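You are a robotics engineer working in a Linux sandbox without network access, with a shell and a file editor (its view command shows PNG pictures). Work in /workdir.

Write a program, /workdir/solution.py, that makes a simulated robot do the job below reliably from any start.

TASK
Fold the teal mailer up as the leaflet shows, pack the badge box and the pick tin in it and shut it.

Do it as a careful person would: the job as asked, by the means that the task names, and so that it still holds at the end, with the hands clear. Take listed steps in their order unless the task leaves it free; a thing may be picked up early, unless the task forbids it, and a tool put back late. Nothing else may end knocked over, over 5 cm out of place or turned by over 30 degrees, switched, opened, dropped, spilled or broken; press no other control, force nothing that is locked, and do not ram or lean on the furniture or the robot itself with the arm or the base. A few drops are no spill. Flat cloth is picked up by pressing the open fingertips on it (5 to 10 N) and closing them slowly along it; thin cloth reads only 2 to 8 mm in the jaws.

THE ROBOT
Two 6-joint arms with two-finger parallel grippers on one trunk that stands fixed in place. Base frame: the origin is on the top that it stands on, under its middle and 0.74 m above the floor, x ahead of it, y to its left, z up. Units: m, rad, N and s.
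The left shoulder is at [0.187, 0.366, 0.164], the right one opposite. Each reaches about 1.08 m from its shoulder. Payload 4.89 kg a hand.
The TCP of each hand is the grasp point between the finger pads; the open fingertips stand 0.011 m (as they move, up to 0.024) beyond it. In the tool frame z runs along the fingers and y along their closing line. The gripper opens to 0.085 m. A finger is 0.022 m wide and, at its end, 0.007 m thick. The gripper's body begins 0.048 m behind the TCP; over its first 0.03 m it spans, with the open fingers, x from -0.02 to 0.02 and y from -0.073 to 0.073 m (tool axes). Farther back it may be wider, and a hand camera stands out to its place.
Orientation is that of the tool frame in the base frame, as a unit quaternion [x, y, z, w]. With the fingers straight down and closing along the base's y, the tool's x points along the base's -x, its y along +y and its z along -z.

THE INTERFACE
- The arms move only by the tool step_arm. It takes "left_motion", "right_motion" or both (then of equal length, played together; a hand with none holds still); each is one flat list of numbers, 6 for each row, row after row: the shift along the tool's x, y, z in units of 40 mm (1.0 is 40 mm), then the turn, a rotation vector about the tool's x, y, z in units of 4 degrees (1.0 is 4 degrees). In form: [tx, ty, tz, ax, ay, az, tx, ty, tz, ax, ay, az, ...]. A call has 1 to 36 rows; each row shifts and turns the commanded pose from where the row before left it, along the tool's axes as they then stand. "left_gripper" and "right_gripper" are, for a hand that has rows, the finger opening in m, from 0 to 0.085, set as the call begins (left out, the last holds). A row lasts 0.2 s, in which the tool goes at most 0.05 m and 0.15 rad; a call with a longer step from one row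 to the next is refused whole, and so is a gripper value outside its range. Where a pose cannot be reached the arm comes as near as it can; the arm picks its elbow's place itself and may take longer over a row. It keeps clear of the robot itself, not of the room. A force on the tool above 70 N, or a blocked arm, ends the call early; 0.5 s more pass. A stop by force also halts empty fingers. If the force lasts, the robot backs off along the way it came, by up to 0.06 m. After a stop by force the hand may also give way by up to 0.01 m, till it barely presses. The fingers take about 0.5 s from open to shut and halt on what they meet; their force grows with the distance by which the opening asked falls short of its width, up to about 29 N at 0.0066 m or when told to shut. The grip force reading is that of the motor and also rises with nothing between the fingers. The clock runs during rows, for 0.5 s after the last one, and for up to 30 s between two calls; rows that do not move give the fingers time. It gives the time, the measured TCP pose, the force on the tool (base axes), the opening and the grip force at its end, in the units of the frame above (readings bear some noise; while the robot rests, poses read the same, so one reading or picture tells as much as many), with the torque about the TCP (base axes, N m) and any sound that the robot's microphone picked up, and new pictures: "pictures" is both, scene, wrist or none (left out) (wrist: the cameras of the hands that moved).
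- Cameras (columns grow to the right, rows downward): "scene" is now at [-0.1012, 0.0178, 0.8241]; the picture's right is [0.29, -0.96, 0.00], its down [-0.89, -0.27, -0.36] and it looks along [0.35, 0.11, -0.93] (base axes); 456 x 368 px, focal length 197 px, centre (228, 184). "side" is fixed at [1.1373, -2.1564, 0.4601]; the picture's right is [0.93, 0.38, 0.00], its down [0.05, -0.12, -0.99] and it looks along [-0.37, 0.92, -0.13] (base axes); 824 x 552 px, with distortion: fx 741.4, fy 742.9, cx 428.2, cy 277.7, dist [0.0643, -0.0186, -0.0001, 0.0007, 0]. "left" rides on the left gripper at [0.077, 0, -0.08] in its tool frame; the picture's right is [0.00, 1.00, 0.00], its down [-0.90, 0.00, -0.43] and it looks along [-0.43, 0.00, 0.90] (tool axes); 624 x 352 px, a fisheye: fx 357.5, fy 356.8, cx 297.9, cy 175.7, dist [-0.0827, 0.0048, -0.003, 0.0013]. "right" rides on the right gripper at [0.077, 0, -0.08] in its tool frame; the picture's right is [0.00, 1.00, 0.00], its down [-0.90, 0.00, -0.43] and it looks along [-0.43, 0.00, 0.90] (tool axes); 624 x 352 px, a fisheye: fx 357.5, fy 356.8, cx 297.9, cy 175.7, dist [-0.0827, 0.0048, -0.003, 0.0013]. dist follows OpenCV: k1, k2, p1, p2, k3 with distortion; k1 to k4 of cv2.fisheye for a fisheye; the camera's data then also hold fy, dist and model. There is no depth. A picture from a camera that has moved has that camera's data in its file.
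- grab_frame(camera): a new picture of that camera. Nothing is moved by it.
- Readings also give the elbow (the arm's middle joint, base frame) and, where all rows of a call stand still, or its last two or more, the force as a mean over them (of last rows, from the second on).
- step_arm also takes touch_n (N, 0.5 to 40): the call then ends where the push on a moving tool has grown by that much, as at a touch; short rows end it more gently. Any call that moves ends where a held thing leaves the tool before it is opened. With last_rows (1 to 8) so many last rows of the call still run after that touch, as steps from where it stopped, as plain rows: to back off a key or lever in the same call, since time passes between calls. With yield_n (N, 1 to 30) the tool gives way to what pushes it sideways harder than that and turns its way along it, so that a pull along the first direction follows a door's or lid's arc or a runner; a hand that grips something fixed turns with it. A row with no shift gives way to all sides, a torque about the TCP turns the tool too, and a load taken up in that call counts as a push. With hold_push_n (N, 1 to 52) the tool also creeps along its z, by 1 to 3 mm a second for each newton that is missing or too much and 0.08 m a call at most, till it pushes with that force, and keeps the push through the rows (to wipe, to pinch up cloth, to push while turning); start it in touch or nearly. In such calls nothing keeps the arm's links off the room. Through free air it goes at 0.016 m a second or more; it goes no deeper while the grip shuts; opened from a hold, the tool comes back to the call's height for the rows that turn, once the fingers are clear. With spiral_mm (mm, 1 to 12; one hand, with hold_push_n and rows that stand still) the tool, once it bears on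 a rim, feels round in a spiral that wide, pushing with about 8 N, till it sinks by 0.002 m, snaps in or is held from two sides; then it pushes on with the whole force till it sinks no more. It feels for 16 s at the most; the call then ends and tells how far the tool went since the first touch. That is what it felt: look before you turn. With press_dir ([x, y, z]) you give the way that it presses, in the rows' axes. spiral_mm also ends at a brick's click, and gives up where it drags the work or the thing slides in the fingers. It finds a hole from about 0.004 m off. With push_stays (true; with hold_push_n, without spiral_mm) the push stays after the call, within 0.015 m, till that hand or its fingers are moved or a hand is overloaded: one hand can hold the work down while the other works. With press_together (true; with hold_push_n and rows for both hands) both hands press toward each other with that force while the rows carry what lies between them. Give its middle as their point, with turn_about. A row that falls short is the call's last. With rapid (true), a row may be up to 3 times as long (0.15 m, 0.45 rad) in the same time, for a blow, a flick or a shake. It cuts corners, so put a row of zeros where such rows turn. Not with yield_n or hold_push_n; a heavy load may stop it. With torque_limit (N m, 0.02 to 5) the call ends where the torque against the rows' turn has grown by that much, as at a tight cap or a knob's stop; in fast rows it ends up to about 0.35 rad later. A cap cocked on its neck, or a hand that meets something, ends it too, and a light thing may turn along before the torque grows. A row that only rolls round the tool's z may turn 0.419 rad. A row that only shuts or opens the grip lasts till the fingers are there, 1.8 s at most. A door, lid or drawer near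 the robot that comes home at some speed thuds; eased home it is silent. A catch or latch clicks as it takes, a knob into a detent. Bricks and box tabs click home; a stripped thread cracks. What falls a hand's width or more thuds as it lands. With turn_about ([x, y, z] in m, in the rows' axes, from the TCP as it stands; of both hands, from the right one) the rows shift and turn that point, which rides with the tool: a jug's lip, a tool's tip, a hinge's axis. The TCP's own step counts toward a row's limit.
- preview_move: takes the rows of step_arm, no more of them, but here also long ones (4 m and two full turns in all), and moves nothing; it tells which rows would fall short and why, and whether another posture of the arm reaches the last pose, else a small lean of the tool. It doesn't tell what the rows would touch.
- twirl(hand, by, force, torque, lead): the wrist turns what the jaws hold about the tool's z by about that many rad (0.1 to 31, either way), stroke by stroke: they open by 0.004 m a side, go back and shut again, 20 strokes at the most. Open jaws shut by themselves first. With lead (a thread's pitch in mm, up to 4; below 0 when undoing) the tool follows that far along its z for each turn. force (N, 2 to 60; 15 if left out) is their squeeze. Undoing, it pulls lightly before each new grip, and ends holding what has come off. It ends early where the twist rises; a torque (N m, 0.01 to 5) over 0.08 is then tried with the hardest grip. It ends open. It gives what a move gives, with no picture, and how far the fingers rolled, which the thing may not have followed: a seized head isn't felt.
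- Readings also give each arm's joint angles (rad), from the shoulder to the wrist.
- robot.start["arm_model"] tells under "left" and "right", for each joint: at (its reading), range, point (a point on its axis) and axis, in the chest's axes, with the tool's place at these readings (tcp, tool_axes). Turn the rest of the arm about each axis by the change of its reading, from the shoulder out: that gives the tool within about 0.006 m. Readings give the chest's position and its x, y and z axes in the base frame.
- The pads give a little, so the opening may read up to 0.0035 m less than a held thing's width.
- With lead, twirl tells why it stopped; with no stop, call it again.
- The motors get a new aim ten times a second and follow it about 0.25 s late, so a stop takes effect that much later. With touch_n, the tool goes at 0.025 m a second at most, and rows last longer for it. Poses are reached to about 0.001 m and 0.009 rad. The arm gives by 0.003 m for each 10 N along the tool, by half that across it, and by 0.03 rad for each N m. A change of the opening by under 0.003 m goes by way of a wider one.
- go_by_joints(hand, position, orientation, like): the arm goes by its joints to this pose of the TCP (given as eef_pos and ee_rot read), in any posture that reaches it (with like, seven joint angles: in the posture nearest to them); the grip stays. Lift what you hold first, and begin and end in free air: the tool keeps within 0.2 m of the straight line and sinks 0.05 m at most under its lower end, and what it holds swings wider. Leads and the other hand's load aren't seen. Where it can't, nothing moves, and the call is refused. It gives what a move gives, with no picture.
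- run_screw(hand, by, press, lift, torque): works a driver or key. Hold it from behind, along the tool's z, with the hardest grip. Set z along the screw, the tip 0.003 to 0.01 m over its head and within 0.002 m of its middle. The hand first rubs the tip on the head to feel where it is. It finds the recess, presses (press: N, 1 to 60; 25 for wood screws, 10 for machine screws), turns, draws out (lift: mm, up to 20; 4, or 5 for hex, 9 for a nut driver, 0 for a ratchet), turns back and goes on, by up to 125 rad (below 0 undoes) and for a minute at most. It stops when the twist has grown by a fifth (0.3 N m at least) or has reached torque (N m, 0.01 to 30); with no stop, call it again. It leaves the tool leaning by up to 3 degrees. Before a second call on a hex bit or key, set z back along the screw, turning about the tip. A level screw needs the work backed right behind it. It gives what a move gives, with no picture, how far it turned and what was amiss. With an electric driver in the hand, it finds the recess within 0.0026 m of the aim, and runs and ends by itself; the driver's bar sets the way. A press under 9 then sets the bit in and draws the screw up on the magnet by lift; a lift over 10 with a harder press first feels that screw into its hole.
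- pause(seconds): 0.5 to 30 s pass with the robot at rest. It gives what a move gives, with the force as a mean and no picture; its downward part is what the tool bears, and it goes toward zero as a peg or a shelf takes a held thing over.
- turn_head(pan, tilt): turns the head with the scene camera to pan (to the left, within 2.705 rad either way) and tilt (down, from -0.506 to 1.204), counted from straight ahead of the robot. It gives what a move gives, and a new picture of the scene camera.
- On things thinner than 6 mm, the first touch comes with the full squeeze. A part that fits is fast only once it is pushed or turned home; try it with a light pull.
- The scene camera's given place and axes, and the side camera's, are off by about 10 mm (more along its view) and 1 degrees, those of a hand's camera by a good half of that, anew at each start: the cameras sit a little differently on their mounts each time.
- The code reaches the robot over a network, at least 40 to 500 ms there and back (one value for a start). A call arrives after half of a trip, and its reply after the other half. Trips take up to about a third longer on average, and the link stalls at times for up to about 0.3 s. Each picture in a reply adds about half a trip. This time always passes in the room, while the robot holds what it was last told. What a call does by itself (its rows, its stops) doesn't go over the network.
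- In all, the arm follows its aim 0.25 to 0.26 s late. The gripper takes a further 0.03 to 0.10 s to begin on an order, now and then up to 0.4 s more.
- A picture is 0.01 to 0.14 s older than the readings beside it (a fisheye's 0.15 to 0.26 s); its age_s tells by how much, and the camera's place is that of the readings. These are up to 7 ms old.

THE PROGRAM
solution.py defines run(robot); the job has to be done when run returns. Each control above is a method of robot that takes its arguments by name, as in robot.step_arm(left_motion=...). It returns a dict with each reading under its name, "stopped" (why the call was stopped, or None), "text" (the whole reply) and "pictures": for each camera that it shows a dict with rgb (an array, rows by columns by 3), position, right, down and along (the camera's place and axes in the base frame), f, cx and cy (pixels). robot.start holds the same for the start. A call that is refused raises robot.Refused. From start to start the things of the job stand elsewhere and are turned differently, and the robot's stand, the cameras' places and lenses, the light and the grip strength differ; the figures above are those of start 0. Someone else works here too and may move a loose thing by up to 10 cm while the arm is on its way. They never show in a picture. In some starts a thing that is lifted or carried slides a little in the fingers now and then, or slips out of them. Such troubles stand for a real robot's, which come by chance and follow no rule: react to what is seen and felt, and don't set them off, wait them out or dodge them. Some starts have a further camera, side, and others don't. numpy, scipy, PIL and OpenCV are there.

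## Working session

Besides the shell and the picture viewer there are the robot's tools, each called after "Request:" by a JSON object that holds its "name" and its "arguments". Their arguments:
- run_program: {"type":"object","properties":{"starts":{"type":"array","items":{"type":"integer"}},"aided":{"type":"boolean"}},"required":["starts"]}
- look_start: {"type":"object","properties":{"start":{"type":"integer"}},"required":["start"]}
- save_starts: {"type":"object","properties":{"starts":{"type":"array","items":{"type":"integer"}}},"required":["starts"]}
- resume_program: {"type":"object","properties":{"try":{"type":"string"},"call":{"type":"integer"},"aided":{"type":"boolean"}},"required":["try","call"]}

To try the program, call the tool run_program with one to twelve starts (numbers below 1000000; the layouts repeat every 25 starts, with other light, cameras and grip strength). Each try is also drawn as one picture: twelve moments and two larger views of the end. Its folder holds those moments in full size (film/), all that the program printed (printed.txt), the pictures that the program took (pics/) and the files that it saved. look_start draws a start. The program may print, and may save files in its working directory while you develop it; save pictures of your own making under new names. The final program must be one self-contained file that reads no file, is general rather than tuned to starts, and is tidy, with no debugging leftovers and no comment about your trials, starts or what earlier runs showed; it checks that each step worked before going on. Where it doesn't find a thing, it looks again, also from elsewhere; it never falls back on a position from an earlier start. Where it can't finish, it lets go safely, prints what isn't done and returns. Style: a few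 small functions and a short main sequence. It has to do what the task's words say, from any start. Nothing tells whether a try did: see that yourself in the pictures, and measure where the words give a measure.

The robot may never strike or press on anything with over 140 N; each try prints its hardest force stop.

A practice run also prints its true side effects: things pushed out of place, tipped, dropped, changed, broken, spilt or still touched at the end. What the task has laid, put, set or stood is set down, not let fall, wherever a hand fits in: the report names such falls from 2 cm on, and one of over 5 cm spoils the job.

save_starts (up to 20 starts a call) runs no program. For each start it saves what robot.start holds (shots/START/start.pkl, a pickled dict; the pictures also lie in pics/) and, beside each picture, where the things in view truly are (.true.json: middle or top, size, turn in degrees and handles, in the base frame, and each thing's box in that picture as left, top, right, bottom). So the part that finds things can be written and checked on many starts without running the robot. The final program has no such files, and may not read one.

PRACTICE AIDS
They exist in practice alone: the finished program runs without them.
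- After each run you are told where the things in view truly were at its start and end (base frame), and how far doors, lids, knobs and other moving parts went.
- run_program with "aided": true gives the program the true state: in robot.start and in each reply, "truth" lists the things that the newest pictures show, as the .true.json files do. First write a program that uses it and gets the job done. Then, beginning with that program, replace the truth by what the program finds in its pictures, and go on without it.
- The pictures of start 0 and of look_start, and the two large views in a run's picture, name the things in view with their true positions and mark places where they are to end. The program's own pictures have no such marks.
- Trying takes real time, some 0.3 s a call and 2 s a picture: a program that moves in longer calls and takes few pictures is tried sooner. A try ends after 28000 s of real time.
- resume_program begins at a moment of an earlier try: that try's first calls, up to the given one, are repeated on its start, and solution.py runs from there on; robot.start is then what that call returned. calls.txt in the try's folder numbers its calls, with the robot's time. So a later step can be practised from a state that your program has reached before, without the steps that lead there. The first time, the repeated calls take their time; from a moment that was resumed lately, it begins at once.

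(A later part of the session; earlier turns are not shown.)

```bash
cd /workdir; cat model.py job.py dev.py lab.py mock.py lib0.py
```

```text
def mirrored(half):
    return half + [(-x, y) for x, y in reversed(half)]


def arc(x, y, radius, first, last):
    return [(x + radius * np.cos(a), y + radius * np.sin(a)) for a in np.radians(np.linspace(first, last, 5))]


def blank():
    """The flat mailer in mm. For each panel: its parent, a point of its crease, its direction, its outline."""
    panels = {
        "base": (None, None, None, mirrored([(83, -52.5), (83, 52.5)])),
        "front": ("base", (0, -52.5), (0, -1), mirrored(arc(0, -111, 11, 90, 0) + [(80.5, -111), (80.5, -52.5)])),
        "back": ("base", (0, 52.5), (0, 1), mirrored([(80.5, 52.5), (80.5, 111.5)])),
        "lid": ("back", (0, 111.5), (0, 1), mirrored([(72.5, 111.5), (72.5, 213.5)])),
        "tuck": ("lid", (0, 213.5), (0, 1), mirrored([(67.5, 213.5)] + arc(47.5, 246, 20, 0, 90))),
    }
    ear = [(79.5, 55.5), (124, 55.5), (128, 59.5), (128, 92.5), (103, 107), (79.5, 108.5)]
    sides = {
        "front ear": ("front", 79.5, [(x, -y) for x, y in ear]),
        "back ear": ("back", 79.5, ear),
        "wing": ("lid", 72.4, [(72.4, 114), (84.4, 116.5), (99.4, 126.5), (112.4, 141.5), (122, 157.5),
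                               (122, 189.5), (72.4, 205.5)]),
        "outer": ("base", 83, [(83, -53.5), (142.5, -53.5), (142.5, 53.5), (83, 53.5)]),
        "top": ("outer", 142.5, [(142.5, -53.5), (149, -53.5), (149, 53.5), (142.5, 53.5)]),
        "inner": ("top", 149, [(149, -50), (206.5, -46.5), (206.5, 46.5), (149, 50)]),
    }
    for side, mark in ((1, "+"), (-1, "-")):
        for name, (parent, x, outline) in sides.items():
            parent += mark if parent in sides else ""
            panels[name + mark] = (parent, (side * x, 0), (side, 0), [(side * a, b) for a, b in outline])
    return panels


PANELS = blank()
CREASES = [name for name in PANELS if name != "base"]


def turned(axis, degrees):
    return Rotation.from_rotvec(np.multiply(axis, np.radians(degrees))).as_matrix()


def placed(angles):
    """For each panel, the rotation and shift that take its flat mid-plane to its folded place (mm)."""
    out = {"base": (np.eye(3), 1.5 * UP)}
    for name in CREASES:
        parent, point, (dx, dy), _ = PANELS[name]
        R, t = out[parent]
        fold, point = turned((dy, -dx, 0), angles.get(name, 0.0)), np.array([*point, 0.0])
        out[name] = R @ fold, t + R @ (point - fold @ point)
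    return out


class Frame:
    """Where something lies on the table; its own points are in mm."""

    def __init__(self, x, y, yaw):
        self.origin, self.yaw = np.array([x, y, 0.0]), yaw
        self.R = turned(UP, yaw)

    def point(self, p):
        return self.origin + np.asarray(p, float) @ self.R.T / 1000

    def local(self, p):
        return (p - self.origin) @ self.R * 1000


def surface(angles, names=PANELS):
    """Points spread over panels of the folded mailer (mm)."""
    points, places = [], placed(angles)
    for name in names:
        R, t = places[name]
        outline = np.array(PANELS[name][3], np.float32)
        low, high = outline.min(0), outline.max(0)
        grid = itertools.product(*(np.linspace(a, b, int((b - a) / 22) + 2) for a, b in zip(low, high)))
        flat = [p for p in grid if cv2.pointPolygonTest(outline, p, True) > -4]
        points.append(np.array(flat) @ R[:, :2].T + t)
    return np.vstack(points)
class Job(Rig):
    """The robot, and what it knows of the mailer and of the things around it."""

    def __init__(self, robot, model):
        super().__init__(robot, model)
        self.frame, self.angles, self.clutter = None, {}, np.zeros((0, 3))

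    def way(self, stroke):
        p, R = stroke.tcp()
        return list(zip(self.frame.point(p * 1000), self.frame.R @ R))

    def go(self, goals):
        """Take the hands round the mailer and all else to their goals."""
        self.things = np.vstack([self.clutter, self.frame.point(surface(self.angles))])
        self.arrange(goals)

    def play(self, hand, stroke):
        how, way = dict(stroke.how), self.way(stroke)
        settle, feel, dwell = how.pop("settle", False), how.pop("feel", False), how.pop("dwell", 0)
        if how.pop("relative", False):
            self.aim[hand] = way[0]
        if "press_dir" in how:
            how["press_dir"] = (how["press_dir"] @ stroke.poses[0][1]).tolist()
        why = self.follow(hand, way, stroke.gap, **how)
        if why and "held thing" in why:
            why = self.follow(hand, way[-1:], **how)
        if feel is not None and feel != bool(why):
            raise Stuck(f"the {hand} hand {why[:90] if why else 'felt nothing'}")
        if settle:
            self.settle(hand)
        for part in range(0, dwell, 30):
            self.last = self.robot.pause(seconds=min(dwell - part, 30))

    def perform(self, move, hands=HANDS):
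        room, hand, plan, hold = move.cast(self.arms, self.frame, self.clutter, hands)
        if room < 0:
            raise Stuck("the arms have no room")
        other = HANDS[hand == "left"]
        goals = {hand: (self.way(plan[0])[0], plan[0].gap)}
        if hold:
            p, R = hold
            above = Stroke([(p - 40 * R[:, 2], R)], step=0.03)
            goals[other] = (self.way(above)[0], 0)
        self.go(goals)
        if hold:
            self.play(other, Stroke([(p - 14 * R[:, 2], R), (p + 4 * UP, R)], step=0.03, settle=True))
            self.play(other, Stroke([(p + 4 * UP, R)] * 5, hold_push_n=42, push_stays=True, press_dir=-UP))
        for stroke in plan:
            self.play(hand, stroke)
        if hold:
            self.follow(other, self.way(above), step=0.03)
            self.aim[other] = self.pose(other)
        return hand
exec(open('/workdir/lab.py').read()); exec(open('/workdir/job.py').read())
TN={'front wall':'front','back wall':'back','lid':'lid','tuck flap':'tuck'}
for _w,_m in(('left','-'),('right','+')):
    for _a,_b in(('front ear','front ear'),('back ear','back ear'),('outer wall','outer'),('wall top','top'),('inner wall','inner'),('lid wing','wing')): TN[f'{_w} {_a}']=_b+_m
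SH={n:{'front':'F','back':'B','front ear':'eF','back ear':'eB','outer':'o','top':'t','inner':'i','wing':'w'}.get(n.rstrip('+-'),n.rstrip('+-'))+n[len(n.rstrip('+-')):] for n in CREASES}
def angles(r): return {TN[t['name'][12:]]:t['now'] for t in r.get('truth',[]) if 'moves' in t and t['name'][12:] in TN}
def thing(r,n):
    for t in r.get('truth',[]):
        if t['name']==n: return t
def fit_truth(r,old=None):
    A=[];B=[];ys=[]; PIV={'front':(0,-52.5),'back':(0,52.5),'outer-':(-83,0),'outer+':(83,0)}
    for t in r.get('truth',[]):
        n=TN.get(t['name'][12:]) if 'moves' in t else None
        if t['name']=='teal mailer': A.append((0,0));B.append(t['centre'][:2]); ys.append((t['yaw'],0.7))
        elif n in PIV: A.append(PIV[n]);B.append(t['pivot'][:2])
        if n in('outer+','outer-'): ys.append((np.degrees(np.arctan2(t['axis'][1],t['axis'][0]))+(90 if n=='outer+' else -90),1.5))
    if not ys: return old
    A=np.array(A)/1000;B=np.array(B); a=A-A.mean(0); q=B-B.mean(0)
    if len(A)>2: ys.append((np.degrees(np.arctan2((a[:,0]*q[:,1]-a[:,1]*q[:,0]).sum(),(a*q).sum())),1.))
    yaw=np.degrees(np.angle(sum(w*np.exp(1j*np.radians(y)) for y,w in ys)))
    return Frame(*(B.mean(0)-turned(UP,yaw)[:2,:2]@A.mean(0)),yaw)
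def fv(v,k=0): return '('+' '.join(f'{x:.{k}f}' for x in v)+')'
class Ear:
    def __init__(s,r): s.r=r; s.seen=set(l.split(':')[0] for l in r.start['text'].split('\n'))
    def __getattr__(s,n):
        f=getattr(s.r,n)
        if n not in('step_arm','pause','go_by_joints'): return f
        def g(**k):
            r=f(**k)
            for l in r['text'].split('\n'):
                if re.search('click|thud|sound|heard|crack|snap|microph',l,re.I) and not l.startswith('truth'): print('   SOUND',l[:120])
            return r
        return g
class D(Job):
    def __init__(s,robot,A=None,cams=('scene',)):
        robot=Ear(robot); Job.__init__(s,robot,_st['arm_model']); s.gap={h:g*(g>0.005) for h,g in s.gap.items()}; s.plan=[]; s.prev={}; s.A=dict(A or {}); s.t0=time.time(); s.verbose=True; s.cams=cams; s.n=0; s.look(); s.prev=dict(s.A)
    def snap(s,*cams):
        T={t['name']:t for t in s.last.get('truth',[])}
        for c in cams: T.update({t['name']:t for t in s.robot.grab_frame(camera=c)['truth']})
        s.last=dict(s.last,truth=list(T.values())); s.A.update(angles(s.last))
    def look(s):
        s.snap(*s.cams); s.frame=fit_truth(s.last,s.frame); s.angles=dict(s.A); s.prev=dict(s.A)
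        print('M',fv(s.frame.origin[:2],3),round(s.frame.yaw,1),' '.join(f'{SH[k]}={v:.0f}' for k,v in sorted(s.A.items()) if abs(v)>1.5),f"t={s.last['time_s']:.0f}")
    def at(s,h):
        p,R=s.pose(h); return s.frame.local(p+R[:,2]*reach(s.last[h+'_finger_gap']))
    def show(s,tag,h):
        r=s.last; m=thing(r,'teal mailer'); s.A.update(angles(r))
        ch={k:v for k,v in s.A.items() if abs(v-s.prev.get(k,0))>1.9}; s.prev.update(ch)
        mv=s.frame.local(np.array(m['centre']))[:2] if m else np.zeros(2); dy=(m['yaw']-s.frame.yaw+180)%360-180 if m else 0
        print(tag,h[0]+'!'*bool(r.get('stopped')),fv(s.at(h)),f"g{r[h+'_finger_gap']*1000:.0f}",'F'+fv(s.frame.R.T@s.force(h),s.dec),' '.join(f'{SH[k]}={v:.0f}' for k,v in sorted(ch.items())),(fv(mv)+f'{dy:.0f}/{m["tilt"]:.0f}') if m and (np.abs(mv).max()>1.5 or abs(dy)>1.5 or m['tilt']>0) else '',*([r['stopped'][:70]] if r.get('stopped') and 'as was asked' not in r['stopped'] else []))
    def go(s,goals):
        Job.go(s,goals); [s.sync(h) for h in goals]; s.wrist and s.snap(list(goals)[0]); A=angles(s.last); ch={k:v for k,v in A.items() if abs(v-s.prev.get(k,0))>3}
        if ch: print('  TRAVEL CHANGED',ch)
    SYNC=True; dec=0; wrist=False; shots=(); shotcams=('left','right')
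    def sync(s,h):
        if not s.SYNC: return
        p,R=s.aim[h]
        try: s.last=s.robot.go_by_joints(hand=h,position=p.tolist(),orientation=Rotation.from_matrix(R).as_quat().tolist(),like=list(s.last[h+'_joint angles']))
        except s.robot.Refused as e: print('sync refused',str(e)[:100]); return
        d=np.linalg.norm(s.pose(h)[0]-p)
        if d>0.0012: print('sync off',round(d*1000,1))
    def play(s,h,st):
        try:
            Job.play(s,h,st)
            if st.how.get('settle') and st.poses[-1][0][2]>2.5: s.sync(h)
        finally:
            s.n+=1
            if st in s.plan and s.plan.index(st) in s.shots:
                for c in s.shotcams: cv2.imwrite(f'shot{s.plan.index(st):02d}{c}.png',s.robot.grab_frame(camera=c)['pictures'][c]['rgb'][...,::-1])
                s.robot.grab_frame(camera='scene')
            if s.verbose and (not s.plan or st in s.plan or 'push_stays' in st.how): s.show(s.plan.index(st) if st in s.plan else 'H',h)
    def do(s,name,move,verbose=True,hands=HANDS):
        c=move.cast(s.arms,s.frame,s.clutter,hands); s.verbose=verbose; s.plan=c[2] or []
        print('==',name,round(c[0]*1000),c[1],c[2] and move.plans.index(c[2]),c[3] and (fv(c[3][0]),fv(-c[3][1][:2,2],2)))
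        h=s.perform(move,hands); s.look(); return h
    def to(s,x,y,yaw,flat=True,turn=None):
        b=Frame(x,y,yaw); path=between(s.frame,b,(yaw-s.frame.yaw+180)%360-180 if turn is None else turn)
        s.do('move',slide_move(s.frame,path) if flat else shift_move(s.frame,path,s.angles),False)
    def pack(s,name,width,floor):
        t=thing(s.last,name); m=s.frame.local(np.array(t['centre'])); u=heading(X,t['yaw']-s.frame.yaw,Y)
        opts=[(min(0.015,*(mv.cast(s.arms,s.frame,s.clutter,[h])[0] for mv in(pick_move(m,u,width,k),place_move(s.angles,width,k,floor)))),h,k) for k in(0,-22,22) for h in HANDS]
        _,h,k=max(opts,key=lambda o:o[0]); print(h,k)
        s.do('pick',pick_move(m,u,width,k),False,[h]); print('gap',s.last[h+'_finger_gap'],s.force(h)); s.do('place',place_move(s.angles,width,k,floor),True,[h])
        t=thing(s.last,name); t and print(name,fv(s.frame.local(np.array(t['centre']))),t['yaw']-s.frame.yaw,t['tilt'])
    def done(s): print('real',round(time.time()-s.t0),'sim',s.last['time_s'])
EARS={'front':72,'back':68,'lid':5,'tuck':6}|{w+' ear'+m:82 for w in('front','back') for m in'+-'}

import os,re
START=int((re.findall(r'start(\d+)',os.getcwd()) or [4])[0]); V=START//25
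A43={'front':72,'back':72,'lid':6,'tuck':6,'front ear-':86,'back ear-':81}

A54={'front':79,'back':78,'lid':6,'tuck':6,'front ear-':88,'back ear-':88,'outer-':86,'top-':41,'inner-':66}
def seq(x,h,plan):
    x.plan=plan
    for st in plan: x.play(h,st)
import itertools, cv2, time, pickle
for _f in('kin','rig','model','moves'): exec(open(f'/workdir/{_f}.py').read())
np.set_printoptions(precision=3,suppress=True,linewidth=200)
_st=pickle.load(open('/workdir/shots/4/start.pkl','rb'))
ARMS={h:Arm(_st['arm_model'][h],np.array(_st['chest position'])) for h in HANDS}
def stages():
    A={}; out={}
    out['tuck']=tuck_move(A); A=A|{'tuck':47}
    out['back']=back_move(A); A=A|{'back':86,'lid':0,'tuck':10}
    out['f+']=front_move(A,1); out['f-']=front_move(A,-1); A=A|{'front':86}
    for s in(1,-1):
        for w in('front','back'): out[f'e{w[0]}{s}']=ear_move(A,w,s); A=A|{w+' ear'+'+-'[s<0]:80}
    out['W-1']=wall_move(A,-1); out['W1']=wall_move(A,1); out['w1']=wall_move(A|{'outer-':90,'top-':90,'inner-':90},1)
    for s in(1,-1):
        if s<0: out[f'w{s}']=wall_move(A,s)
        m='+-'[s<0]; A=A|{'outer'+m:90,'top'+m:90,'inner'+m:90}
    for s in(1,-1): out[f'g{s}']=wing_move(A,s)
    A=A|{'wing+':95,'wing-':95}
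    for s in(1,-1): out[f'b{s}']=bend_move(A,s)
    out['s']=shut_move(A|{'tuck':50}); out['p']=place_move(A,50,0,3)
    return out
def why(move,frame,plans=None):
    for h in HANDS:
        for i,keys in enumerate(move.keys):
            if plans and i not in plans: continue
            p,R=(np.concatenate([k[j] for k in keys]) for j in(0,1)); A=ARMS[h]
            q=A.joints(frame.point(p*1000),frame.R@R); L=capsules(A,q,max(k[2] for k in keys))
            lim=np.minimum(q-A.range[:,0],A.range[:,1]-q)
            print(h,i,'nan',np.isnan(q).any(1).sum(),'lim',np.degrees(np.nanmin(lim,0)).round(),'roll',np.degrees([np.nanmin(q[:,5]),np.nanmax(q[:,5])]).round(),'post %.0f own %.0f'%(1000*np.nanmin(apart(L[:,2:],LINK_RADII[2:],POST,POST_RADII)),1000*np.nanmin(apart(L[:,6:],LINK_RADII[6:],L[:,:3],LINK_RADII[:3]))))
# kinematic stand-in for the robot, to test planning offline
exec(open('/workdir/lab.py').read()); exec(open('/workdir/job.py').read())
class Mock:
    def __init__(s,n=4):
        s.start=pickle.load(open(f'/workdir/shots/{n}/start.pkl','rb')); s.r=dict(s.start); s.t=0
    def step_arm(s,**k):
        r=dict(s.r); r['stopped']=None
        for h in HANDS:
            if h+'_motion' not in k: continue
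            p=np.array(r[h+'_eef_pos']); R=Rotation.from_quat(r[h+'_ee_rot']).as_matrix()
            rows=np.reshape(k[h+'_motion'],(-1,6))
            for row in rows: p=p+R@row[:3]*0.04; R=R@Rotation.from_rotvec(row[3:]*np.radians(4)).as_matrix()
            r[h+'_eef_pos']=p; r[h+'_ee_rot']=Rotation.from_matrix(R).as_quat(); r[h+'_finger_gap']=k[h+'_gripper']
            s.t+=0.2*len(rows)+0.6
        if k.get('touch_n')==3: r['stopped']='touch'
        s.r=r; return r
import numpy as np, cv2, json
from scipy.spatial.transform import Rotation as Rot, Slerp
np.set_printoptions(precision=4, suppress=True, linewidth=200)
def unit(v):
    v=np.asarray(v,float); return v/np.linalg.norm(v)
def frame(z,y):
    z=unit(z); y=np.asarray(y,float); y=unit(y-z*(y@z)); return np.column_stack([np.cross(y,z),y,z])
CAM_P=np.array([0.077,0,-0.08]); CAM_R=np.column_stack([[0,1,0],[-0.9023,0,-0.4311],[-0.4311,0,0.9023]])
def cam_pose(eye,target,right):
    a=unit(np.subtract(target,eye)); r=np.asarray(right,float); r=unit(r-a*(r@a)); d=np.cross(a,r)
    R=np.column_stack([r,d,a])@CAM_R.T
    return np.asarray(eye)-R@CAM_P,R
class Bot:
    def __init__(s,robot):
        s.r=robot; s.last=robot.start; s.cmd={}
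        for h in('left','right'): s.sync(h)
    def pose(s,h): return np.array(s.last[h+'_eef_pos']),Rot.from_quat(s.last[h+'_ee_rot']).as_matrix()
    def sync(s,h): s.cmd[h]=s.pose(h)
    def rows(s,h,way,step=0.045,turn=0.14):
        p,R=s.cmd[h]; out=[]
        for q,Q in way:
            q=np.asarray(q,float); Q=R if Q is None else Q
            rv=Rot.from_matrix(R.T@Q).as_rotvec()
            n=max(1,int(np.ceil(max(np.linalg.norm(q-p)/step,np.linalg.norm(rv)/turn))))
            dp=(q-p)/n; dR=Rot.from_rotvec(rv/n).as_matrix()
            for i in range(n):
                out.append(np.r_[R.T@dp/0.04,rv/n/np.radians(4)]); R=R@dR; p=p+dp
        return out,(p,R)
    def move(s,h,way,step=0.045,turn=0.14,grip=None,**kw):
        rows,end=s.rows(h,way,step,turn)
        for i in range(0,len(rows),36):
            a={h+'_motion':[float(x) for x in np.ravel(rows[i:i+36])]}
            if grip is not None: a[h+'_gripper']=grip
            s.last=s.r.step_arm(**a,**kw)
            if s.last['stopped']: print('stopped',s.last['stopped']); s.sync(h); return s.last
        s.cmd[h]=end
        return s.last
    def joints(s,h,p,R,**kw):
        s.last=s.r.go_by_joints(hand=h,position=[float(x) for x in p],orientation=[float(x) for x in Rot.from_matrix(R).as_quat()],**kw); s.sync(h); return s.last
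def project(pic,P,corr=None):
    C=np.column_stack([pic['right'],pic['down'],pic['along']]); o=np.array(pic['position'])
    if corr is not None:
        o=o+C@corr[:3]; C=C@Rot.from_rotvec(corr[3:6]).as_matrix()
    q=(np.asarray(P)-o)@C
    x,y=q[...,0]/q[...,2],q[...,1]/q[...,2]
    m=pic.get('model'); r=np.hypot(x,y)+1e-12
    if m=='fisheye':
        k=pic['dist']; th=np.arctan2(np.hypot(q[...,0],q[...,1]),q[...,2]); t2=th*th
        s=th*(1+t2*(k[0]+t2*(k[1]+t2*(k[2]+t2*k[3]))))/(np.hypot(q[...,0],q[...,1])+1e-12); x,y=q[...,0]*s,q[...,1]*s
    elif m=='radial':
        k=pic['dist']; r2=r*r; s=1+r2*(k[0]+r2*(k[1]+r2*k[4])); x,y=x*s+2*k[2]*x*y+k[3]*(r2+2*x*x),y*s+k[2]*(r2+2*y*y)+2*k[3]*x*y
    return np.stack([pic['cx']+pic['f']*x,pic['cy']+pic.get('fy',pic['f'])*y],-1)
SHORT={'left front ear':'eLF','right front ear':'eRF','left back ear':'eLB','right back ear':'eRB','front wall':'F','back wall':'B','left outer wall':'oL','right outer wall':'oR','left wall top':'tL','right wall top':'tR','left inner wall':'iL','right inner wall':'iR','lid':'lid','tuck flap':'tuck','left lid wing':'wL','right lid wing':'wR'}
def angles(r):
    return {SHORT[t['name'][12:]]:t['now'] for t in r.get('truth',[]) if 'moves' in t and t['name'][12:] in SHORT}
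def thing(r,n):
    for t in r.get('truth',[]):
        if t['name']==n: return t
class Fr:
    def __init__(s,c,yaw):
        a=np.radians(yaw); s.c=np.array([c[0],c[1],0.]); s.R=np.array([[np.cos(a),-np.sin(a),0],[np.sin(a),np.cos(a),0],[0,0,1]])
    def P(s,*p): return s.c+s.R@np.array(p if len(p)==3 else p[0],float)/1000
    def V(s,*v): return s.R@np.array(v if len(v)==3 else v[0],float)
    def inv(s,p): return s.R.T@(np.asarray(p)-s.c)*1000
def show(b,M,tag,h='right',r=None):
    r=r or b.last; p,R=b.pose(h); m=thing(r,'teal mailer')
    print(tag,h[0],np.round(M.inv(p+R[:,2]*0.024),1),'F',np.round(M.R.T@b.last[h+'_force'],1),{k:v for k,v in angles(r).items() if abs(v)>0.4},m and (m['centre'],m['yaw'],m['tilt']))
def reach(g): return 0.011+np.sqrt(0.0575**2-(0.037-(0.085-g)/2)**2)-0.044
def show(b,M,tag,h='right',r=None):
    r=r or b.last; p,R=b.pose(h); m=thing(r,'teal mailer')
    print(tag,h[0],np.round(M.inv(p+R[:,2]*reach(b.last[h+'_finger_gap'])),1),'F',np.round(M.R.T@b.last[h+'_force'],1),' '.join(f'{k}={v:g}' for k,v in angles(r).items() if abs(v)>0.4),m and (np.round(M.inv(m['centre']),0),m['yaw'],m['tilt']))
PIV={'F':(0,-52.5),'B':(0,52.5),'oL':(-83,0),'oR':(83,0)}
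def fit_truth(r,old=None):
    A=[];Bq=[]
    for t in r.get('truth',[]):
        if t['name']=='teal mailer': A.append((0,0));Bq.append(t['centre'][:2]); yaw=t['yaw']
        elif 'moves' in t and SHORT.get(t['name'][12:]) in PIV: A.append(PIV[SHORT[t['name'][12:]]]);Bq.append(t['pivot'][:2])
    if not A: return old
    A=np.array(A)/1000;Bq=np.array(Bq); a=A-A.mean(0); q=Bq-Bq.mean(0)
    ys=[]; 
    if len(A)>2: ys.append((np.degrees(np.arctan2((a[:,0]*q[:,1]-a[:,1]*q[:,0]).sum(),(a*q).sum())),1.))
    m=thing(r,'teal mailer')
    if m: ys.append((m['yaw'],0.7))
    for t in r.get('truth',[]):
        if 'moves' in t and SHORT.get(t['name'][12:])=='oR': ys.append((np.degrees(np.arctan2(t['axis'][1],t['axis'][0]))+90,1.5))
        if 'moves' in t and SHORT.get(t['name'][12:])=='oL': ys.append((np.degrees(np.arctan2(t['axis'][1],t['axis'][0]))-90,1.5))
    z=sum(w*np.exp(1j*np.radians(y)) for y,w in ys); yaw=np.degrees(np.angle(z)); F=Fr((0,0),yaw)
    return Fr(Bq.mean(0)-F.R[:2,:2]@A.mean(0),yaw)
class X:
    """experiment helper in mailer mm"""
    def __init__(s,robot,cam='scene'):
        s.r=robot; s.b=Bot(robot); s.G={h:(robot.start[h+'_finger_gap'] if robot.start[h+'_finger_gap']>0.002 else 0.0) for h in('left','right')}; s.G={h:min(g,0.085) for h,g in s.G.items()}; s.M=None; s.look(cam)
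    def look(s,cam='scene'):
        r=s.r.grab_frame(camera=cam); s.M=fit_truth(r,s.M); s.b.last=dict(s.b.last,truth=r['truth']); return r
    def R(s,lean,y,cam):
        a=np.radians(np.hypot(*lean)); d=np.array([*lean,0])/max(np.hypot(*lean),1e-9)
        R=frame(-s.M.V(d*np.sin(a)+np.array([0,0,np.cos(a)])),s.M.V(y))
        return R if R[:,0]@s.M.V(cam)>0 else frame(R[:,2],-R[:,1])
    def tip(s,h,pts,R,g=None,off=(0,0,0),**kw):
        if g is not None: s.G[h]=g/1000
        Rs=R if isinstance(R,list) else [R]*len(pts)
        way=[(s.M.P(q)-Q[:,2]*reach(s.G[h])-Q@np.array(off)/1000,Q) for q,Q in zip(pts,Rs)]
        r=s.b.move(h,way,grip=float(s.G[h]),**kw)
        if r['stopped'] and 'held thing' in r['stopped']: r=s.b.move(h,way,grip=float(s.G[h]),**kw)
        return r
    def show(s,tag,h='right'):
        b=s.b;M=s.M;r=b.last; p,R=b.pose(h); m=thing(r,'teal mailer')
        f=lambda v,k=0:'('+' '.join(f'{x:.{k}f}' for x in v)+')'
        print(tag,h[0],f(M.inv(p+R[:,2]*reach(r[h+'_finger_gap']))),f"g{r[h+'_finger_gap']*1000:.0f}",'F'+f(M.R.T@r[h+'_force'],1),' '.join(f'{k}={v:.0f}' for k,v in sorted(angles(r).items()) if abs(v)>1),(f(M.inv(m['centre']))+f"{m['yaw']:.0f}/{m['tilt']:.0f}") if m else '',r.get('sound') or [l for l in r['text'].split('\n') if 'click' in l or 'thud' in l] or '')
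```

```bash
cd /workdir; cat moves.py
```

```text
X, Y = np.eye(3)[:2]


class Stroke:
    """Poses of the fingertips' middle in the mailer's frame (mm), their opening, and how to go there."""

    def __init__(self, poses, gap=0, **how):
        self.poses, self.gap, self.how = [(np.asarray(p, float), R) for p, R in poses], gap / 1000, how

    def tcp(self):
        p, R = (np.array(v) for v in zip(*self.poses))
        return p / 1000 - R[:, :, 2] * reach(self.gap), R


def attitude(camera, lean=(0, 0, 0)):
    """Tool axes: fingers down with the camera toward a direction, then the wrist leaned by a vector of degrees."""
    return turned(np.cross(UP, lean), 1) @ np.column_stack([camera, np.cross(camera, UP), -UP])


def heading(u, degrees, v=UP):
    return u * np.cos(np.radians(degrees)) + v * np.sin(np.radians(degrees))


def on(panel, angles, flat):
    """Where a point of the flat blank comes to lie."""
    R, t = placed(angles)[panel]
    return R @ flat + t


def mark(side):
    return "+" if side > 0 else "-"


class Finger:
    """The shut fingers at work on a flap: out points to its free edge, tilt leans them along its crease."""

    def __init__(self, out, camera, tilt=0):
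        self.out, self.upright = out, attitude(camera, np.cross(UP, out) * tilt)
        self.half = np.abs(out @ self.upright[:, :2]) @ [11, 6.5]
        self.rise = np.abs(self.upright[2, :2]) @ [11, 6.5]

    def at(self, point, lean=0.0, gap=0.0):
        """The pose that has the leading edge of the fingertips at a point, but not below the table."""
        turn = turned(np.cross(UP, self.out), lean)
        point = np.maximum(point, [-999, -999, 2 * self.half * np.sin(np.radians(lean)) + 0.2])
        return point + turn @ ((self.half + gap / 2) * self.out + self.rise * UP), turn @ self.upright

    def behind(self, edge, slope, lean, depth=17):
        """The pose that bears on a flap from behind, given its free edge and its slope."""
        return self.at(edge - depth * heading(self.out, max(slope, 90 - lean)), lean)

    def meet(self, edge):
        """Feel for the cut edge of a flat flap and press on it."""
        start = edge + 6 * self.out
        return [Stroke([self.at(start + z * UP) for z in (70, 12, 3)], step=0.03, settle=True),
                Stroke([self.at(start), self.at(edge + 3 * self.out)], step=0.003, settle=True),
                Stroke([self.at(edge - 5 * self.out)], step=0.0007, touch_n=3, feel=True),
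                self.pressing([self.at(edge)] * 5)]

    def pressing(self, poses):
        return Stroke(poses, hold_push_n=16, press_dir=-self.out, relative=True)

    def pry(self, edge, rise):
        """Lift a flat flap by its cut edge until it stays off the table."""
        out = self.out
        return self.meet(edge(0)) + [
            self.pressing([self.at(edge(a) + heading(out, a + 90)) for a in range(0, rise + 1, 3)]),
            Stroke([self.at(edge(rise) + 12 * heading(out, rise)), self.at(edge(0) + 12 * out + 35 * UP)], step=0.02)]

    def scoop(self, edge, lean):
        """Come down beside a lifted edge."""
        return Stroke([self.at(edge * [1, 1, 0] + d * self.out + z * UP, lean) for d, z in ((16, 40), (8, 3))],
                      step=0.02, settle=True)


def ramp(value, *corners):
    return float(np.interp(value, corners[::2], corners[1::2]))


def flatten(finger, pose):
    """Bear on a wall that is folded over, so that its crease takes a set."""
    return Stroke([pose] * 6, hold_push_n=12, press_dir=unit(-0.6 * finger.out - UP), push_stays=True, dwell=8)


def flap_strokes(panel, x, camera, tilt):
    """Pry up the front wall or the tuck, get behind it and fold it over."""
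    out, tip, peak = (-Y, -111, 140) if panel == "front" else (Y, 266, 100)
    finger = Finger(out, camera, tilt)
    edge = lambda a: on(panel, {panel: a}, [x, tip, -1.5])
    lean = lambda a: ramp(a, 25, 1, 85, 22, 130, 22, 160, 5) if panel == "front" else 1
    behind = lambda a: finger.behind(edge(a), a, lean(a), ramp(a, 80, 17, 120, 8))
    return finger.pry(edge, 45) + [
        finger.scoop(edge(0), 1),
        Stroke([behind(a) for a in np.arange(12, 71, 8)], touch_n=18),
        Stroke([behind(a) for a in np.linspace(80, peak, 7)]),
        *[flatten(finger, behind(peak))] * (panel == "front"),
        Stroke([behind(a) for a in np.linspace(peak - 15, peak / 2, 5)]
               + [finger.at(edge(peak / 2) + 15 * out + 30 * UP, lean(peak / 2))], step=0.02, settle=True)]


def back_strokes(facing, tilt):
    """Pinch the raised tuck, by it lift the lid and the back wall like a page, then fold them over from behind."""
    finger = Finger(Y, facing * X, tilt)
    beside = lambda y, z: ((0, y, z + finger.rise), finger.upright)

    def grip(back, along=0):
        root = on("lid", {"back": back, "lid": ramp(back, 0, 0, 8, 10)}, [0, 213.5, 0])
        return root + UP * (3 + finger.rise + along), finger.upright

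    def behind(back, y=248, away=0):
        panel = "tuck" if y > 213.5 else "lid" if y > 111.5 else "back"
        return finger.at(on(panel, {"back": back, "lid": 6, "tuck": 12}, [0, y, -1.5]) + away)

    over = [behind(a) for a in range(30, 121, 10)] + [behind(124, 210), behind(130, 160), behind(136, 106)]
    return [Stroke([beside(232, z) for z in (85, 20, 8)], 56, step=0.03, settle=True),
            Stroke([beside(232, 8), beside(221, 4.5)], 38, touch_n=20),
            Stroke([beside(221, 4.5), beside(213.5, 4.5)], 20, touch_n=20),
            Stroke([grip(0)] * 3, 0),
            Stroke([grip(a) for a in (*range(0, 101, 5), 100, 100, 100, 85, 70, 55)], 0),
            Stroke([grip(55), grip(55), grip(55, 75)], 40, step=0.03),
            Stroke([behind(30, away=110 * UP + 20 * Y), behind(30, away=20 * Y)] + over, step=0.03),
            flatten(finger, over[-1]),
            Stroke(over[:2:-1] + [behind(60, away=50 * UP)], step=0.03, settle=True)]


def sweep_strokes(root, side, inward, first, peak, camera, outward, forward, dwell=0):
    """Sweep an ear or a wing round its upright crease with the shut fingers."""
    def pose(a, height=0):
        lean = side * X * ramp(a, 45, outward, 110, outward / 3) + inward * ramp(a, 20, 0, 90, forward * 0.8, 170, forward)
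        R, push = attitude(camera, lean), heading(side * X, a + 90, inward)
        half = 11 * abs(push @ R[:, 0]) + 7.5 * abs(push @ R[:, 1]) + 1.5
        return root + 37 * heading(side * X, a, inward) - half * push - height * R[:, 2], R

    return [Stroke([pose(first - 38, 70), pose(first - 38)], touch_n=15),
            Stroke([pose(a) for a in np.linspace(first - 38, peak, 19)] + [pose(peak)] * 2, step=0.012, dwell=dwell),
            Stroke([pose(a) for a in np.linspace(peak, 75, 5)] + [pose(75, 70)], step=0.02)]


def square_strokes(side, facing, angles):
    """Nudge the back wall, by the top of the tuck, and the front wall upright."""
    R, F = attitude(facing * side * X), attitude(facing * side * X, -20 * Y)
    top = lambda back, z=0: (on("tuck", angles | {"back": back}, [side * 45, 246, 0]) + 8 * Y + z * UP, R)
    front = lambda y, z: ((side * 60, y, z), F)
    return [Stroke([top(58, 65), top(58), top(75), top(95), top(95), top(75), top(75, 55)], step=0.02),
            Stroke([((side * 60, -90, 250), F), front(-95, 90), front(-92, 45), front(-74, 45)], step=0.03),
            Stroke([front(-62, 45)], step=0.003),
            Stroke([front(-85, 45), front(-90, 95)], step=0.02)]


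def wall_strokes(side, facing):
    """Pry up a side wall, raise it, and crease its top over with the shut fingers."""
    out, creases = side * X, [name + mark(side) for name in ("outer", "top", "inner")]
    finger = Finger(out, facing * out, -8 * side)
    spot = lambda x, *a: on(creases[2 * (x > 149)], dict(zip(creases, a)), [side * x, 0, -1.5])
    behind = lambda lean, *a: finger.behind(spot(206.5, *a), sum(a), lean)
    toe = lambda x, z, lean=0: finger.at(x * out + z * UP, lean)
    return finger.pry(lambda a: spot(206.5, 0, min(15, a / 2), max(a - 15, a / 2)), 57) + [
        finger.scoop(spot(206.5), 1),
        Stroke([behind(1, 0, 0, 17), behind(1, 1, 5, 26), behind(10, 5, 8, 32), behind(25, 10, 8, 32)], touch_n=18),
        Stroke([finger.at(spot(147, a), ramp(a, 40, 36, 88, 22)) for a in np.linspace(20, 88, 12)], step=0.015),
        Stroke([toe(76, 77, 20), toe(66, 79, 12), toe(64, 75, 4), toe(66, 68)], touch_n=25),
        Stroke([toe(65, 61), toe(62, 54)], step=0.002),
        Stroke([toe(59, 53)], step=0.001, dwell=4),
        Stroke([toe(60, 66), toe(95, 130, 10)], step=0.02)]


def lock_strokes(side, facing):
    """Catch the creased side wall between the fingers, squeeze its tabs over their slots and press them home."""
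    out = side * X

    def fork(x, z, gap, lean=0, y=36, tilt=47):
        """The pose that has the outer fingertip at x, z."""
        finger = Finger(out, facing * Y, -side * tilt)
        return finger.at(x * out + y * Y + z * UP - (gap + 6.5) * heading(out, -lean), lean, gap)

    wide = lambda x, z, gap=85: fork(x, z, gap, 34, 10, 20)
    return [Stroke([wide(165, 120), wide(150, 28)], 85, step=0.03),
            Stroke([wide(125, 30), wide(102, 42), wide(85, 46)], 85, step=0.01),
            *[Stroke([wide(85, 46, gap)] * 2, gap) for gap in (66, 48)],
            Stroke([fork(85, 46, 48, 15, 20, 30), fork(85, 42, 48), fork(85, 34, 48)], 48, touch_n=20),
            *[Stroke([fork(85, z, gap)] * 2, gap) for z, gap in ((29, 37), (26, 27), (24, 19), (24, 12))],
            Stroke([fork(85, 24, 10)] * 2, 7),
            Stroke([fork(85, 24, 10)] * 14, 7, hold_push_n=35, press_dir=-UP, relative=True),
            Stroke([fork(85, z, 10) for z in (22, 22, 85)], 26, step=0.02)]


def bend_strokes(angles, x, facing, peak):
    """Pinch the tuck on the upright lid and turn it forward about its crease."""
    root = on("lid", angles | {"lid": 0}, [x, 213.5, 0])
    pose = lambda a, d=22: (root + d * heading(UP, a, -Y), attitude(facing * X, -a * Y))
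    return [Stroke([pose(0, 85), pose(0)], 70, step=0.03),
            Stroke([pose(0)] * 3, 0),
            Stroke([pose(a) for a in np.linspace(0, peak, 16)], 0, dwell=5),
            Stroke([pose(a) for a in np.linspace(peak, 55, 7)], 0),
            Stroke([pose(55), pose(55), pose(55, 75)], 40, step=0.03)]


def shut_strokes(angles, facing):
    """Straddle the tuck and the lid, lead the tuck in behind the front wall and press the lid down."""
    outside = lambda lid, tuck, y: on("tuck" if y > 213.5 else "lid", angles | {"lid": lid, "tuck": tuck}, [0, y, -1.5])

    def pose(tip, gap, lean=0):
        """The pose that has the front fingertip at a point, or for a gap below zero the back one."""
        return tip + gap / 2 * heading(Y, lean), attitude(facing * X, -lean * Y)

    def fork(lid, lean, gap=34, tuck=112):
        rise = np.radians(180 - angles["back"] - lid + lean)
        depth = gap / (1 / np.tan(rise) + 1 / np.tan(np.radians(tuck) - rise))
        return pose(outside(lid, 0, 215.7 - depth / np.sin(rise)), -gap, lean)

    lid, tuck = angles["lid"], angles["tuck"]
    above = lambda z: pose(outside(lid, tuck, 245) + z * UP, 50)
    down = [pose(outside(*a, 245), 50) for a in np.linspace((lid, tuck), (8, 105), 6)]
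    back = lambda lid, gap, lean=0: pose(outside(lid, 0, 185), -gap, lean)
    last = 160 - angles["back"]
    return [Stroke([above(55), above(12)] + down, 50, step=0.008),
            Stroke([fork(a, ramp(a, 36, 0, last, 32)) for a in np.linspace(9, last, 14)], 34, step=0.008, touch_n=15),
            Stroke([back(last, 34, a) for a in (25, 12, 0)], 34),
            Stroke([back(last + 4, 64), back(last + 8, 64)], 64),
            Stroke([back(last + 30, 64)], 64, touch_n=12, feel=None, dwell=10),
            Stroke([back(last + 10, 64), (back(last, 64)[0] + 50 * UP, back(last, 64)[1])], 64, step=0.015)]


class Move:
    """One piece of work: ways for one hand to do it, and spots where the other may hold the mailer down."""

    def __init__(self, plans, spots=(), angles=None, later=(), margin=0.004):
        raised = lambda shapes: np.array([p for shape in shapes for p in surface(shape) if p[2] > 8]).reshape(-1, 3)
        self.plans, self.holds = plans, None
        self.keys = [[(*(v[[0, len(v) // 2, -1]] for v in s.tcp()), s.gap) for s in plan] for plan in plans]
        self.standing, self.swept = raised([angles or {}]), raised([(angles or {}) | a for a in ({}, *later)])
        if spots:
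            leans = [0 * X] + [heading(X, a, Y) * by for by in (17, 33) for a in range(0, 360, 45)]
            if spots[0][2] > 3:
                leans = [X * np.sign(spots[0][0]) * a + Y * b for a in (0, 12) for b in (0, -17, -33, 17)]
            axes = [attitude(heading(X, a, Y), lean) for lean in leans for a in range(0, 360, 45)]
            holds = Stroke([(spot + UP * (abs(R[2, :2]) @ [11, 6.5]), R) for R in axes for spot in spots])
            card = self.swept[self.swept[:, 2] > spots[0][2] + 5]
            room = clear_of(hand_capsules(*holds.tcp(), 0), LINK_RADII[8:], card / 1000)
            self.holds = Stroke([pose for pose, r in zip(holds.poses, room) if r > min(margin, room.max() - 0.002)])

    def cast(self, arms, frame, clutter, hands=HANDS, enough=0.03):
        """The roomiest choice for a place of the mailer: room, working hand, its strokes, the holding pose."""
        def postures(hand, p, R, gap, card):
            q = arms[hand].joints(frame.point(p * 1000), frame.R @ R)
            links = capsules(arms[hand], q, gap)
            room = np.minimum(freedom(arms[hand], q, links), clear_of(links[:, 3:], LINK_RADII[3:], clutter))
            room = np.minimum(room, clear_of(links[:, 3:8], LINK_RADII[3:8], frame.point(card[card[:, 2] > 70])))
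            return links, np.nan_to_num(room, nan=-1.0), q

        ways = []
        for hand, (plan, keys) in itertools.product(hands, zip(self.plans, self.keys)):
            p, R = (np.concatenate([key[i] for key in keys]) for i in (0, 1))
            links, room, q = postures(hand, p, R, max(key[2] for key in keys), self.standing)
            wraps, other = np.abs(np.diff(q, axis=0)).max() > np.pi, HANDS[hand == "left"]
            if self.holds is None and room.min() > 0:
                idle = capsules(arms[other], arms[other].joints(*aside(other)[-1]), 0.085)
                room = np.minimum(room, apart(links[:, 2:], LINK_RADII[2:], idle, LINK_RADII))
            ways.append((-1.0 if wraps else min(room.min(), enough), hand, plan, links))
        ways.sort(key=lambda way: -way[0])
        if self.holds is None:
            return (*ways[0][:3], None)
        best = (-1.0, None, None, None)
        holders = {hand: postures(hand, *self.holds.tcp(), 0, self.swept) for hand in HANDS}
        for room, hand, plan, links in ways:
            others, free, _ = holders[HANDS[hand == "left"]]
            fit = np.flatnonzero(free > best[0])
            if room <= max(best[0], 0) or not len(fit):
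                continue
            free = np.minimum(free[fit], room)
            for pose in links[::2]:
                free = np.minimum(free, apart(others[fit, 2:], LINK_RADII[2:], pose[2:], LINK_RADII[2:]))
                fit, free = fit[free > max(best[0], -0.01)], free[free > max(best[0], -0.01)]
            if len(fit):
                best = (free.max(), hand, plan, self.holds.poses[fit[free.argmax()]])
        return best


def tuck_move(angles):
    styles = itertools.product((Y, -Y), (0, 15, -15))
    return Move([flap_strokes("tuck", 0, *style) for style in styles], [(0, 125, 3), (0, 150, 3)], angles, [{"tuck": 100}])


def back_move(angles):
    styles = itertools.product((1, -1), (0, 15, -15))
    later = [{"back": a, "lid": 6} for a in range(60, 152, 7)]
    return Move([back_strokes(*style) for style in styles], [(137, -20, 3), (-137, -20, 3)], angles, later, 0.013)


def front_move(angles, side):
    styles = itertools.product((Y, -Y), (0, -15 * side))
    later = [{"front": a} for a in range(73, 150, 18)]
    return Move([flap_strokes("front", side * 66, *style) for style in styles], [(side * 105, 25, 3), (side * 120, 20, 3)], angles, later)


def on_wall(side, x=80):
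    return [(side * x, y, 62) for y in (-5, -15)]


def ear_move(angles, wall, side):
    lean, cameras = ((42, 36), (-30, 0, 45)) if wall == "back" else ((10, 8), (-45, 0, 45, 90))
    inward, first = -np.array([*PANELS[wall][2], 0.0]), angles.get(f"{wall} ear{mark(side)}", 0)
    root = on(wall, angles, side * 79.5 * X - inward * 72)
    plans = [sweep_strokes(root, side, inward, first, 165, heading(side * X, a, -Y), *lean) for a in cameras]
    return Move(plans, [(-side * x, y, 3) for x in (25, 50) for y in (-15, 5)], angles)


def wall_move(angles, side):
    second = angles.get("top" + mark(-side), 0) > 80
    plans = [square_strokes(side, a, angles)[:0 if second else None] + wall_strokes(side, a) + lock_strokes(side, b)
             for a in (1, -1) for b in (1,)]
    return Move(plans, on_wall(-side) if second else [(-side * x, y, 3) for x in (25, 45) for y in (-10, 5)], angles, [{"back": 97, "front": 97}])


def wing_move(angles, side):
    root, first = on("lid", angles, [side * 72.4, 170, 0]), angles.get("wing" + mark(side), 0)
    plans = [sweep_strokes(root, side, -Y, first, 176, heading(side * X, a, -Y), 12, 30, 8) for a in (-30, 0, 45)]
    return Move(plans, on_wall(-side), angles)


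def bend_move(angles, side):
    plans = [bend_strokes(angles, -side * 20, -side, peak) for peak in (100, 85, 70)]
    return Move(plans, on_wall(side), angles)


def shut_move(angles):
    return Move([shut_strokes(angles, a) for a in (1, -1)], (), angles)


def pick_move(middle, along, width, tilt):
    """Grip an item by the upper half of its long faces, the wrist leaning toward the camera by tilt."""
    def strokes(camera):
        R = attitude(camera, tilt * camera)
        grip = lambda z: (middle * [1, 1, 0] + z * UP, R)
        return [Stroke([grip(70), grip(30), grip(8)], 80, step=0.03),
                Stroke([grip(8)] * 2, width + 12),
                Stroke([grip(8)] * 2, width - 8),
                Stroke([grip(20), grip(100)], width - 8, step=0.02)]

    return Move([strokes(along), strokes(-along)])


def place_move(angles, width, tilt, floor):
    """Lower the item in the hand into the box, onto what lies at the height of floor."""
    def strokes(camera):
        pose = lambda z: ((0, -7, max(z, 18)), attitude(camera, tilt * camera))
        return [Stroke([pose(130), pose(floor + 28)], width - 8, step=0.02),
                Stroke([pose(floor + 8)], width - 8, touch_n=5, feel=None),
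                Stroke([pose(floor + 8)] * 2, width + 5),
                Stroke([pose(floor + 25), pose(130)], width + 5, step=0.02)]

    return Move([strokes(X), strokes(-X)], (), angles)


def carried(frame, path, pose):
    """A pose that rides with the mailer along a path, in the frame that the mailer has now."""
    return [(frame.local(place.point(pose[0])), frame.R.T @ place.R @ pose[1]) for place in path]


def slide_move(frame, path):
    """Pinch the flat blank between two of its slots and slide it along a path."""
    plans = []
    for side, lean, facing in itertools.product((1, -1), repeat=3):
        R = attitude(facing * X, 30 * lean * X)
        grip = lambda z: (np.array([side * 76.8 + 0.9 * lean, 0, z]) - 11 * lean * facing * R[:, 0], R)
        way = carried(frame, path, grip(1))
        plans.append([Stroke([grip(60), grip(14), grip(6)], 48, step=0.03, settle=True),
                      Stroke([grip(1)], 48, step=0.003),
                      Stroke([grip(1)] * 3, 28),
                      Stroke(way, 28, step=0.02, turn=0.09),
                      Stroke(way[-1:] * 2 + carried(frame, path[-1:], grip(60)), 42, step=0.03)])
    return Move(plans)


def shift_move(frame, path, angles):
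    """Pinch a finished side wall, or else the front wall, and slide the box along a path."""
    spots = [(np.array([side * 79.7, -15, 42]), Y) for side in (1, -1) if angles.get("top" + mark(side), 0) > 80]
    spots = spots or [(on("front", angles, [side * 28, -95, 0]), X) for side in (1, -1)]
    plans = []
    for (spot, along), facing in itertools.product(spots, (1, -1)):
        grip = lambda z: (spot + z * UP, attitude(facing * along))
        way = carried(frame, path, grip(0))
        plans.append([Stroke([grip(70), grip(0)], 36, step=0.03),
                      Stroke([grip(0)] * 3, 0),
                      Stroke(way, 0, step=0.02, turn=0.09),
                      Stroke(way[-1:] * 2 + carried(frame, path[-1:], grip(70)), 30, step=0.03)])
    return Move(plans)


def between(a, b, turn):
    """Places on the way from one place of the mailer to another, turning by so many degrees."""
    return [Frame(*(a.origin + t * (b.origin - a.origin))[:2], a.yaw + t * turn) for t in np.linspace(0, 1, 17)]
```

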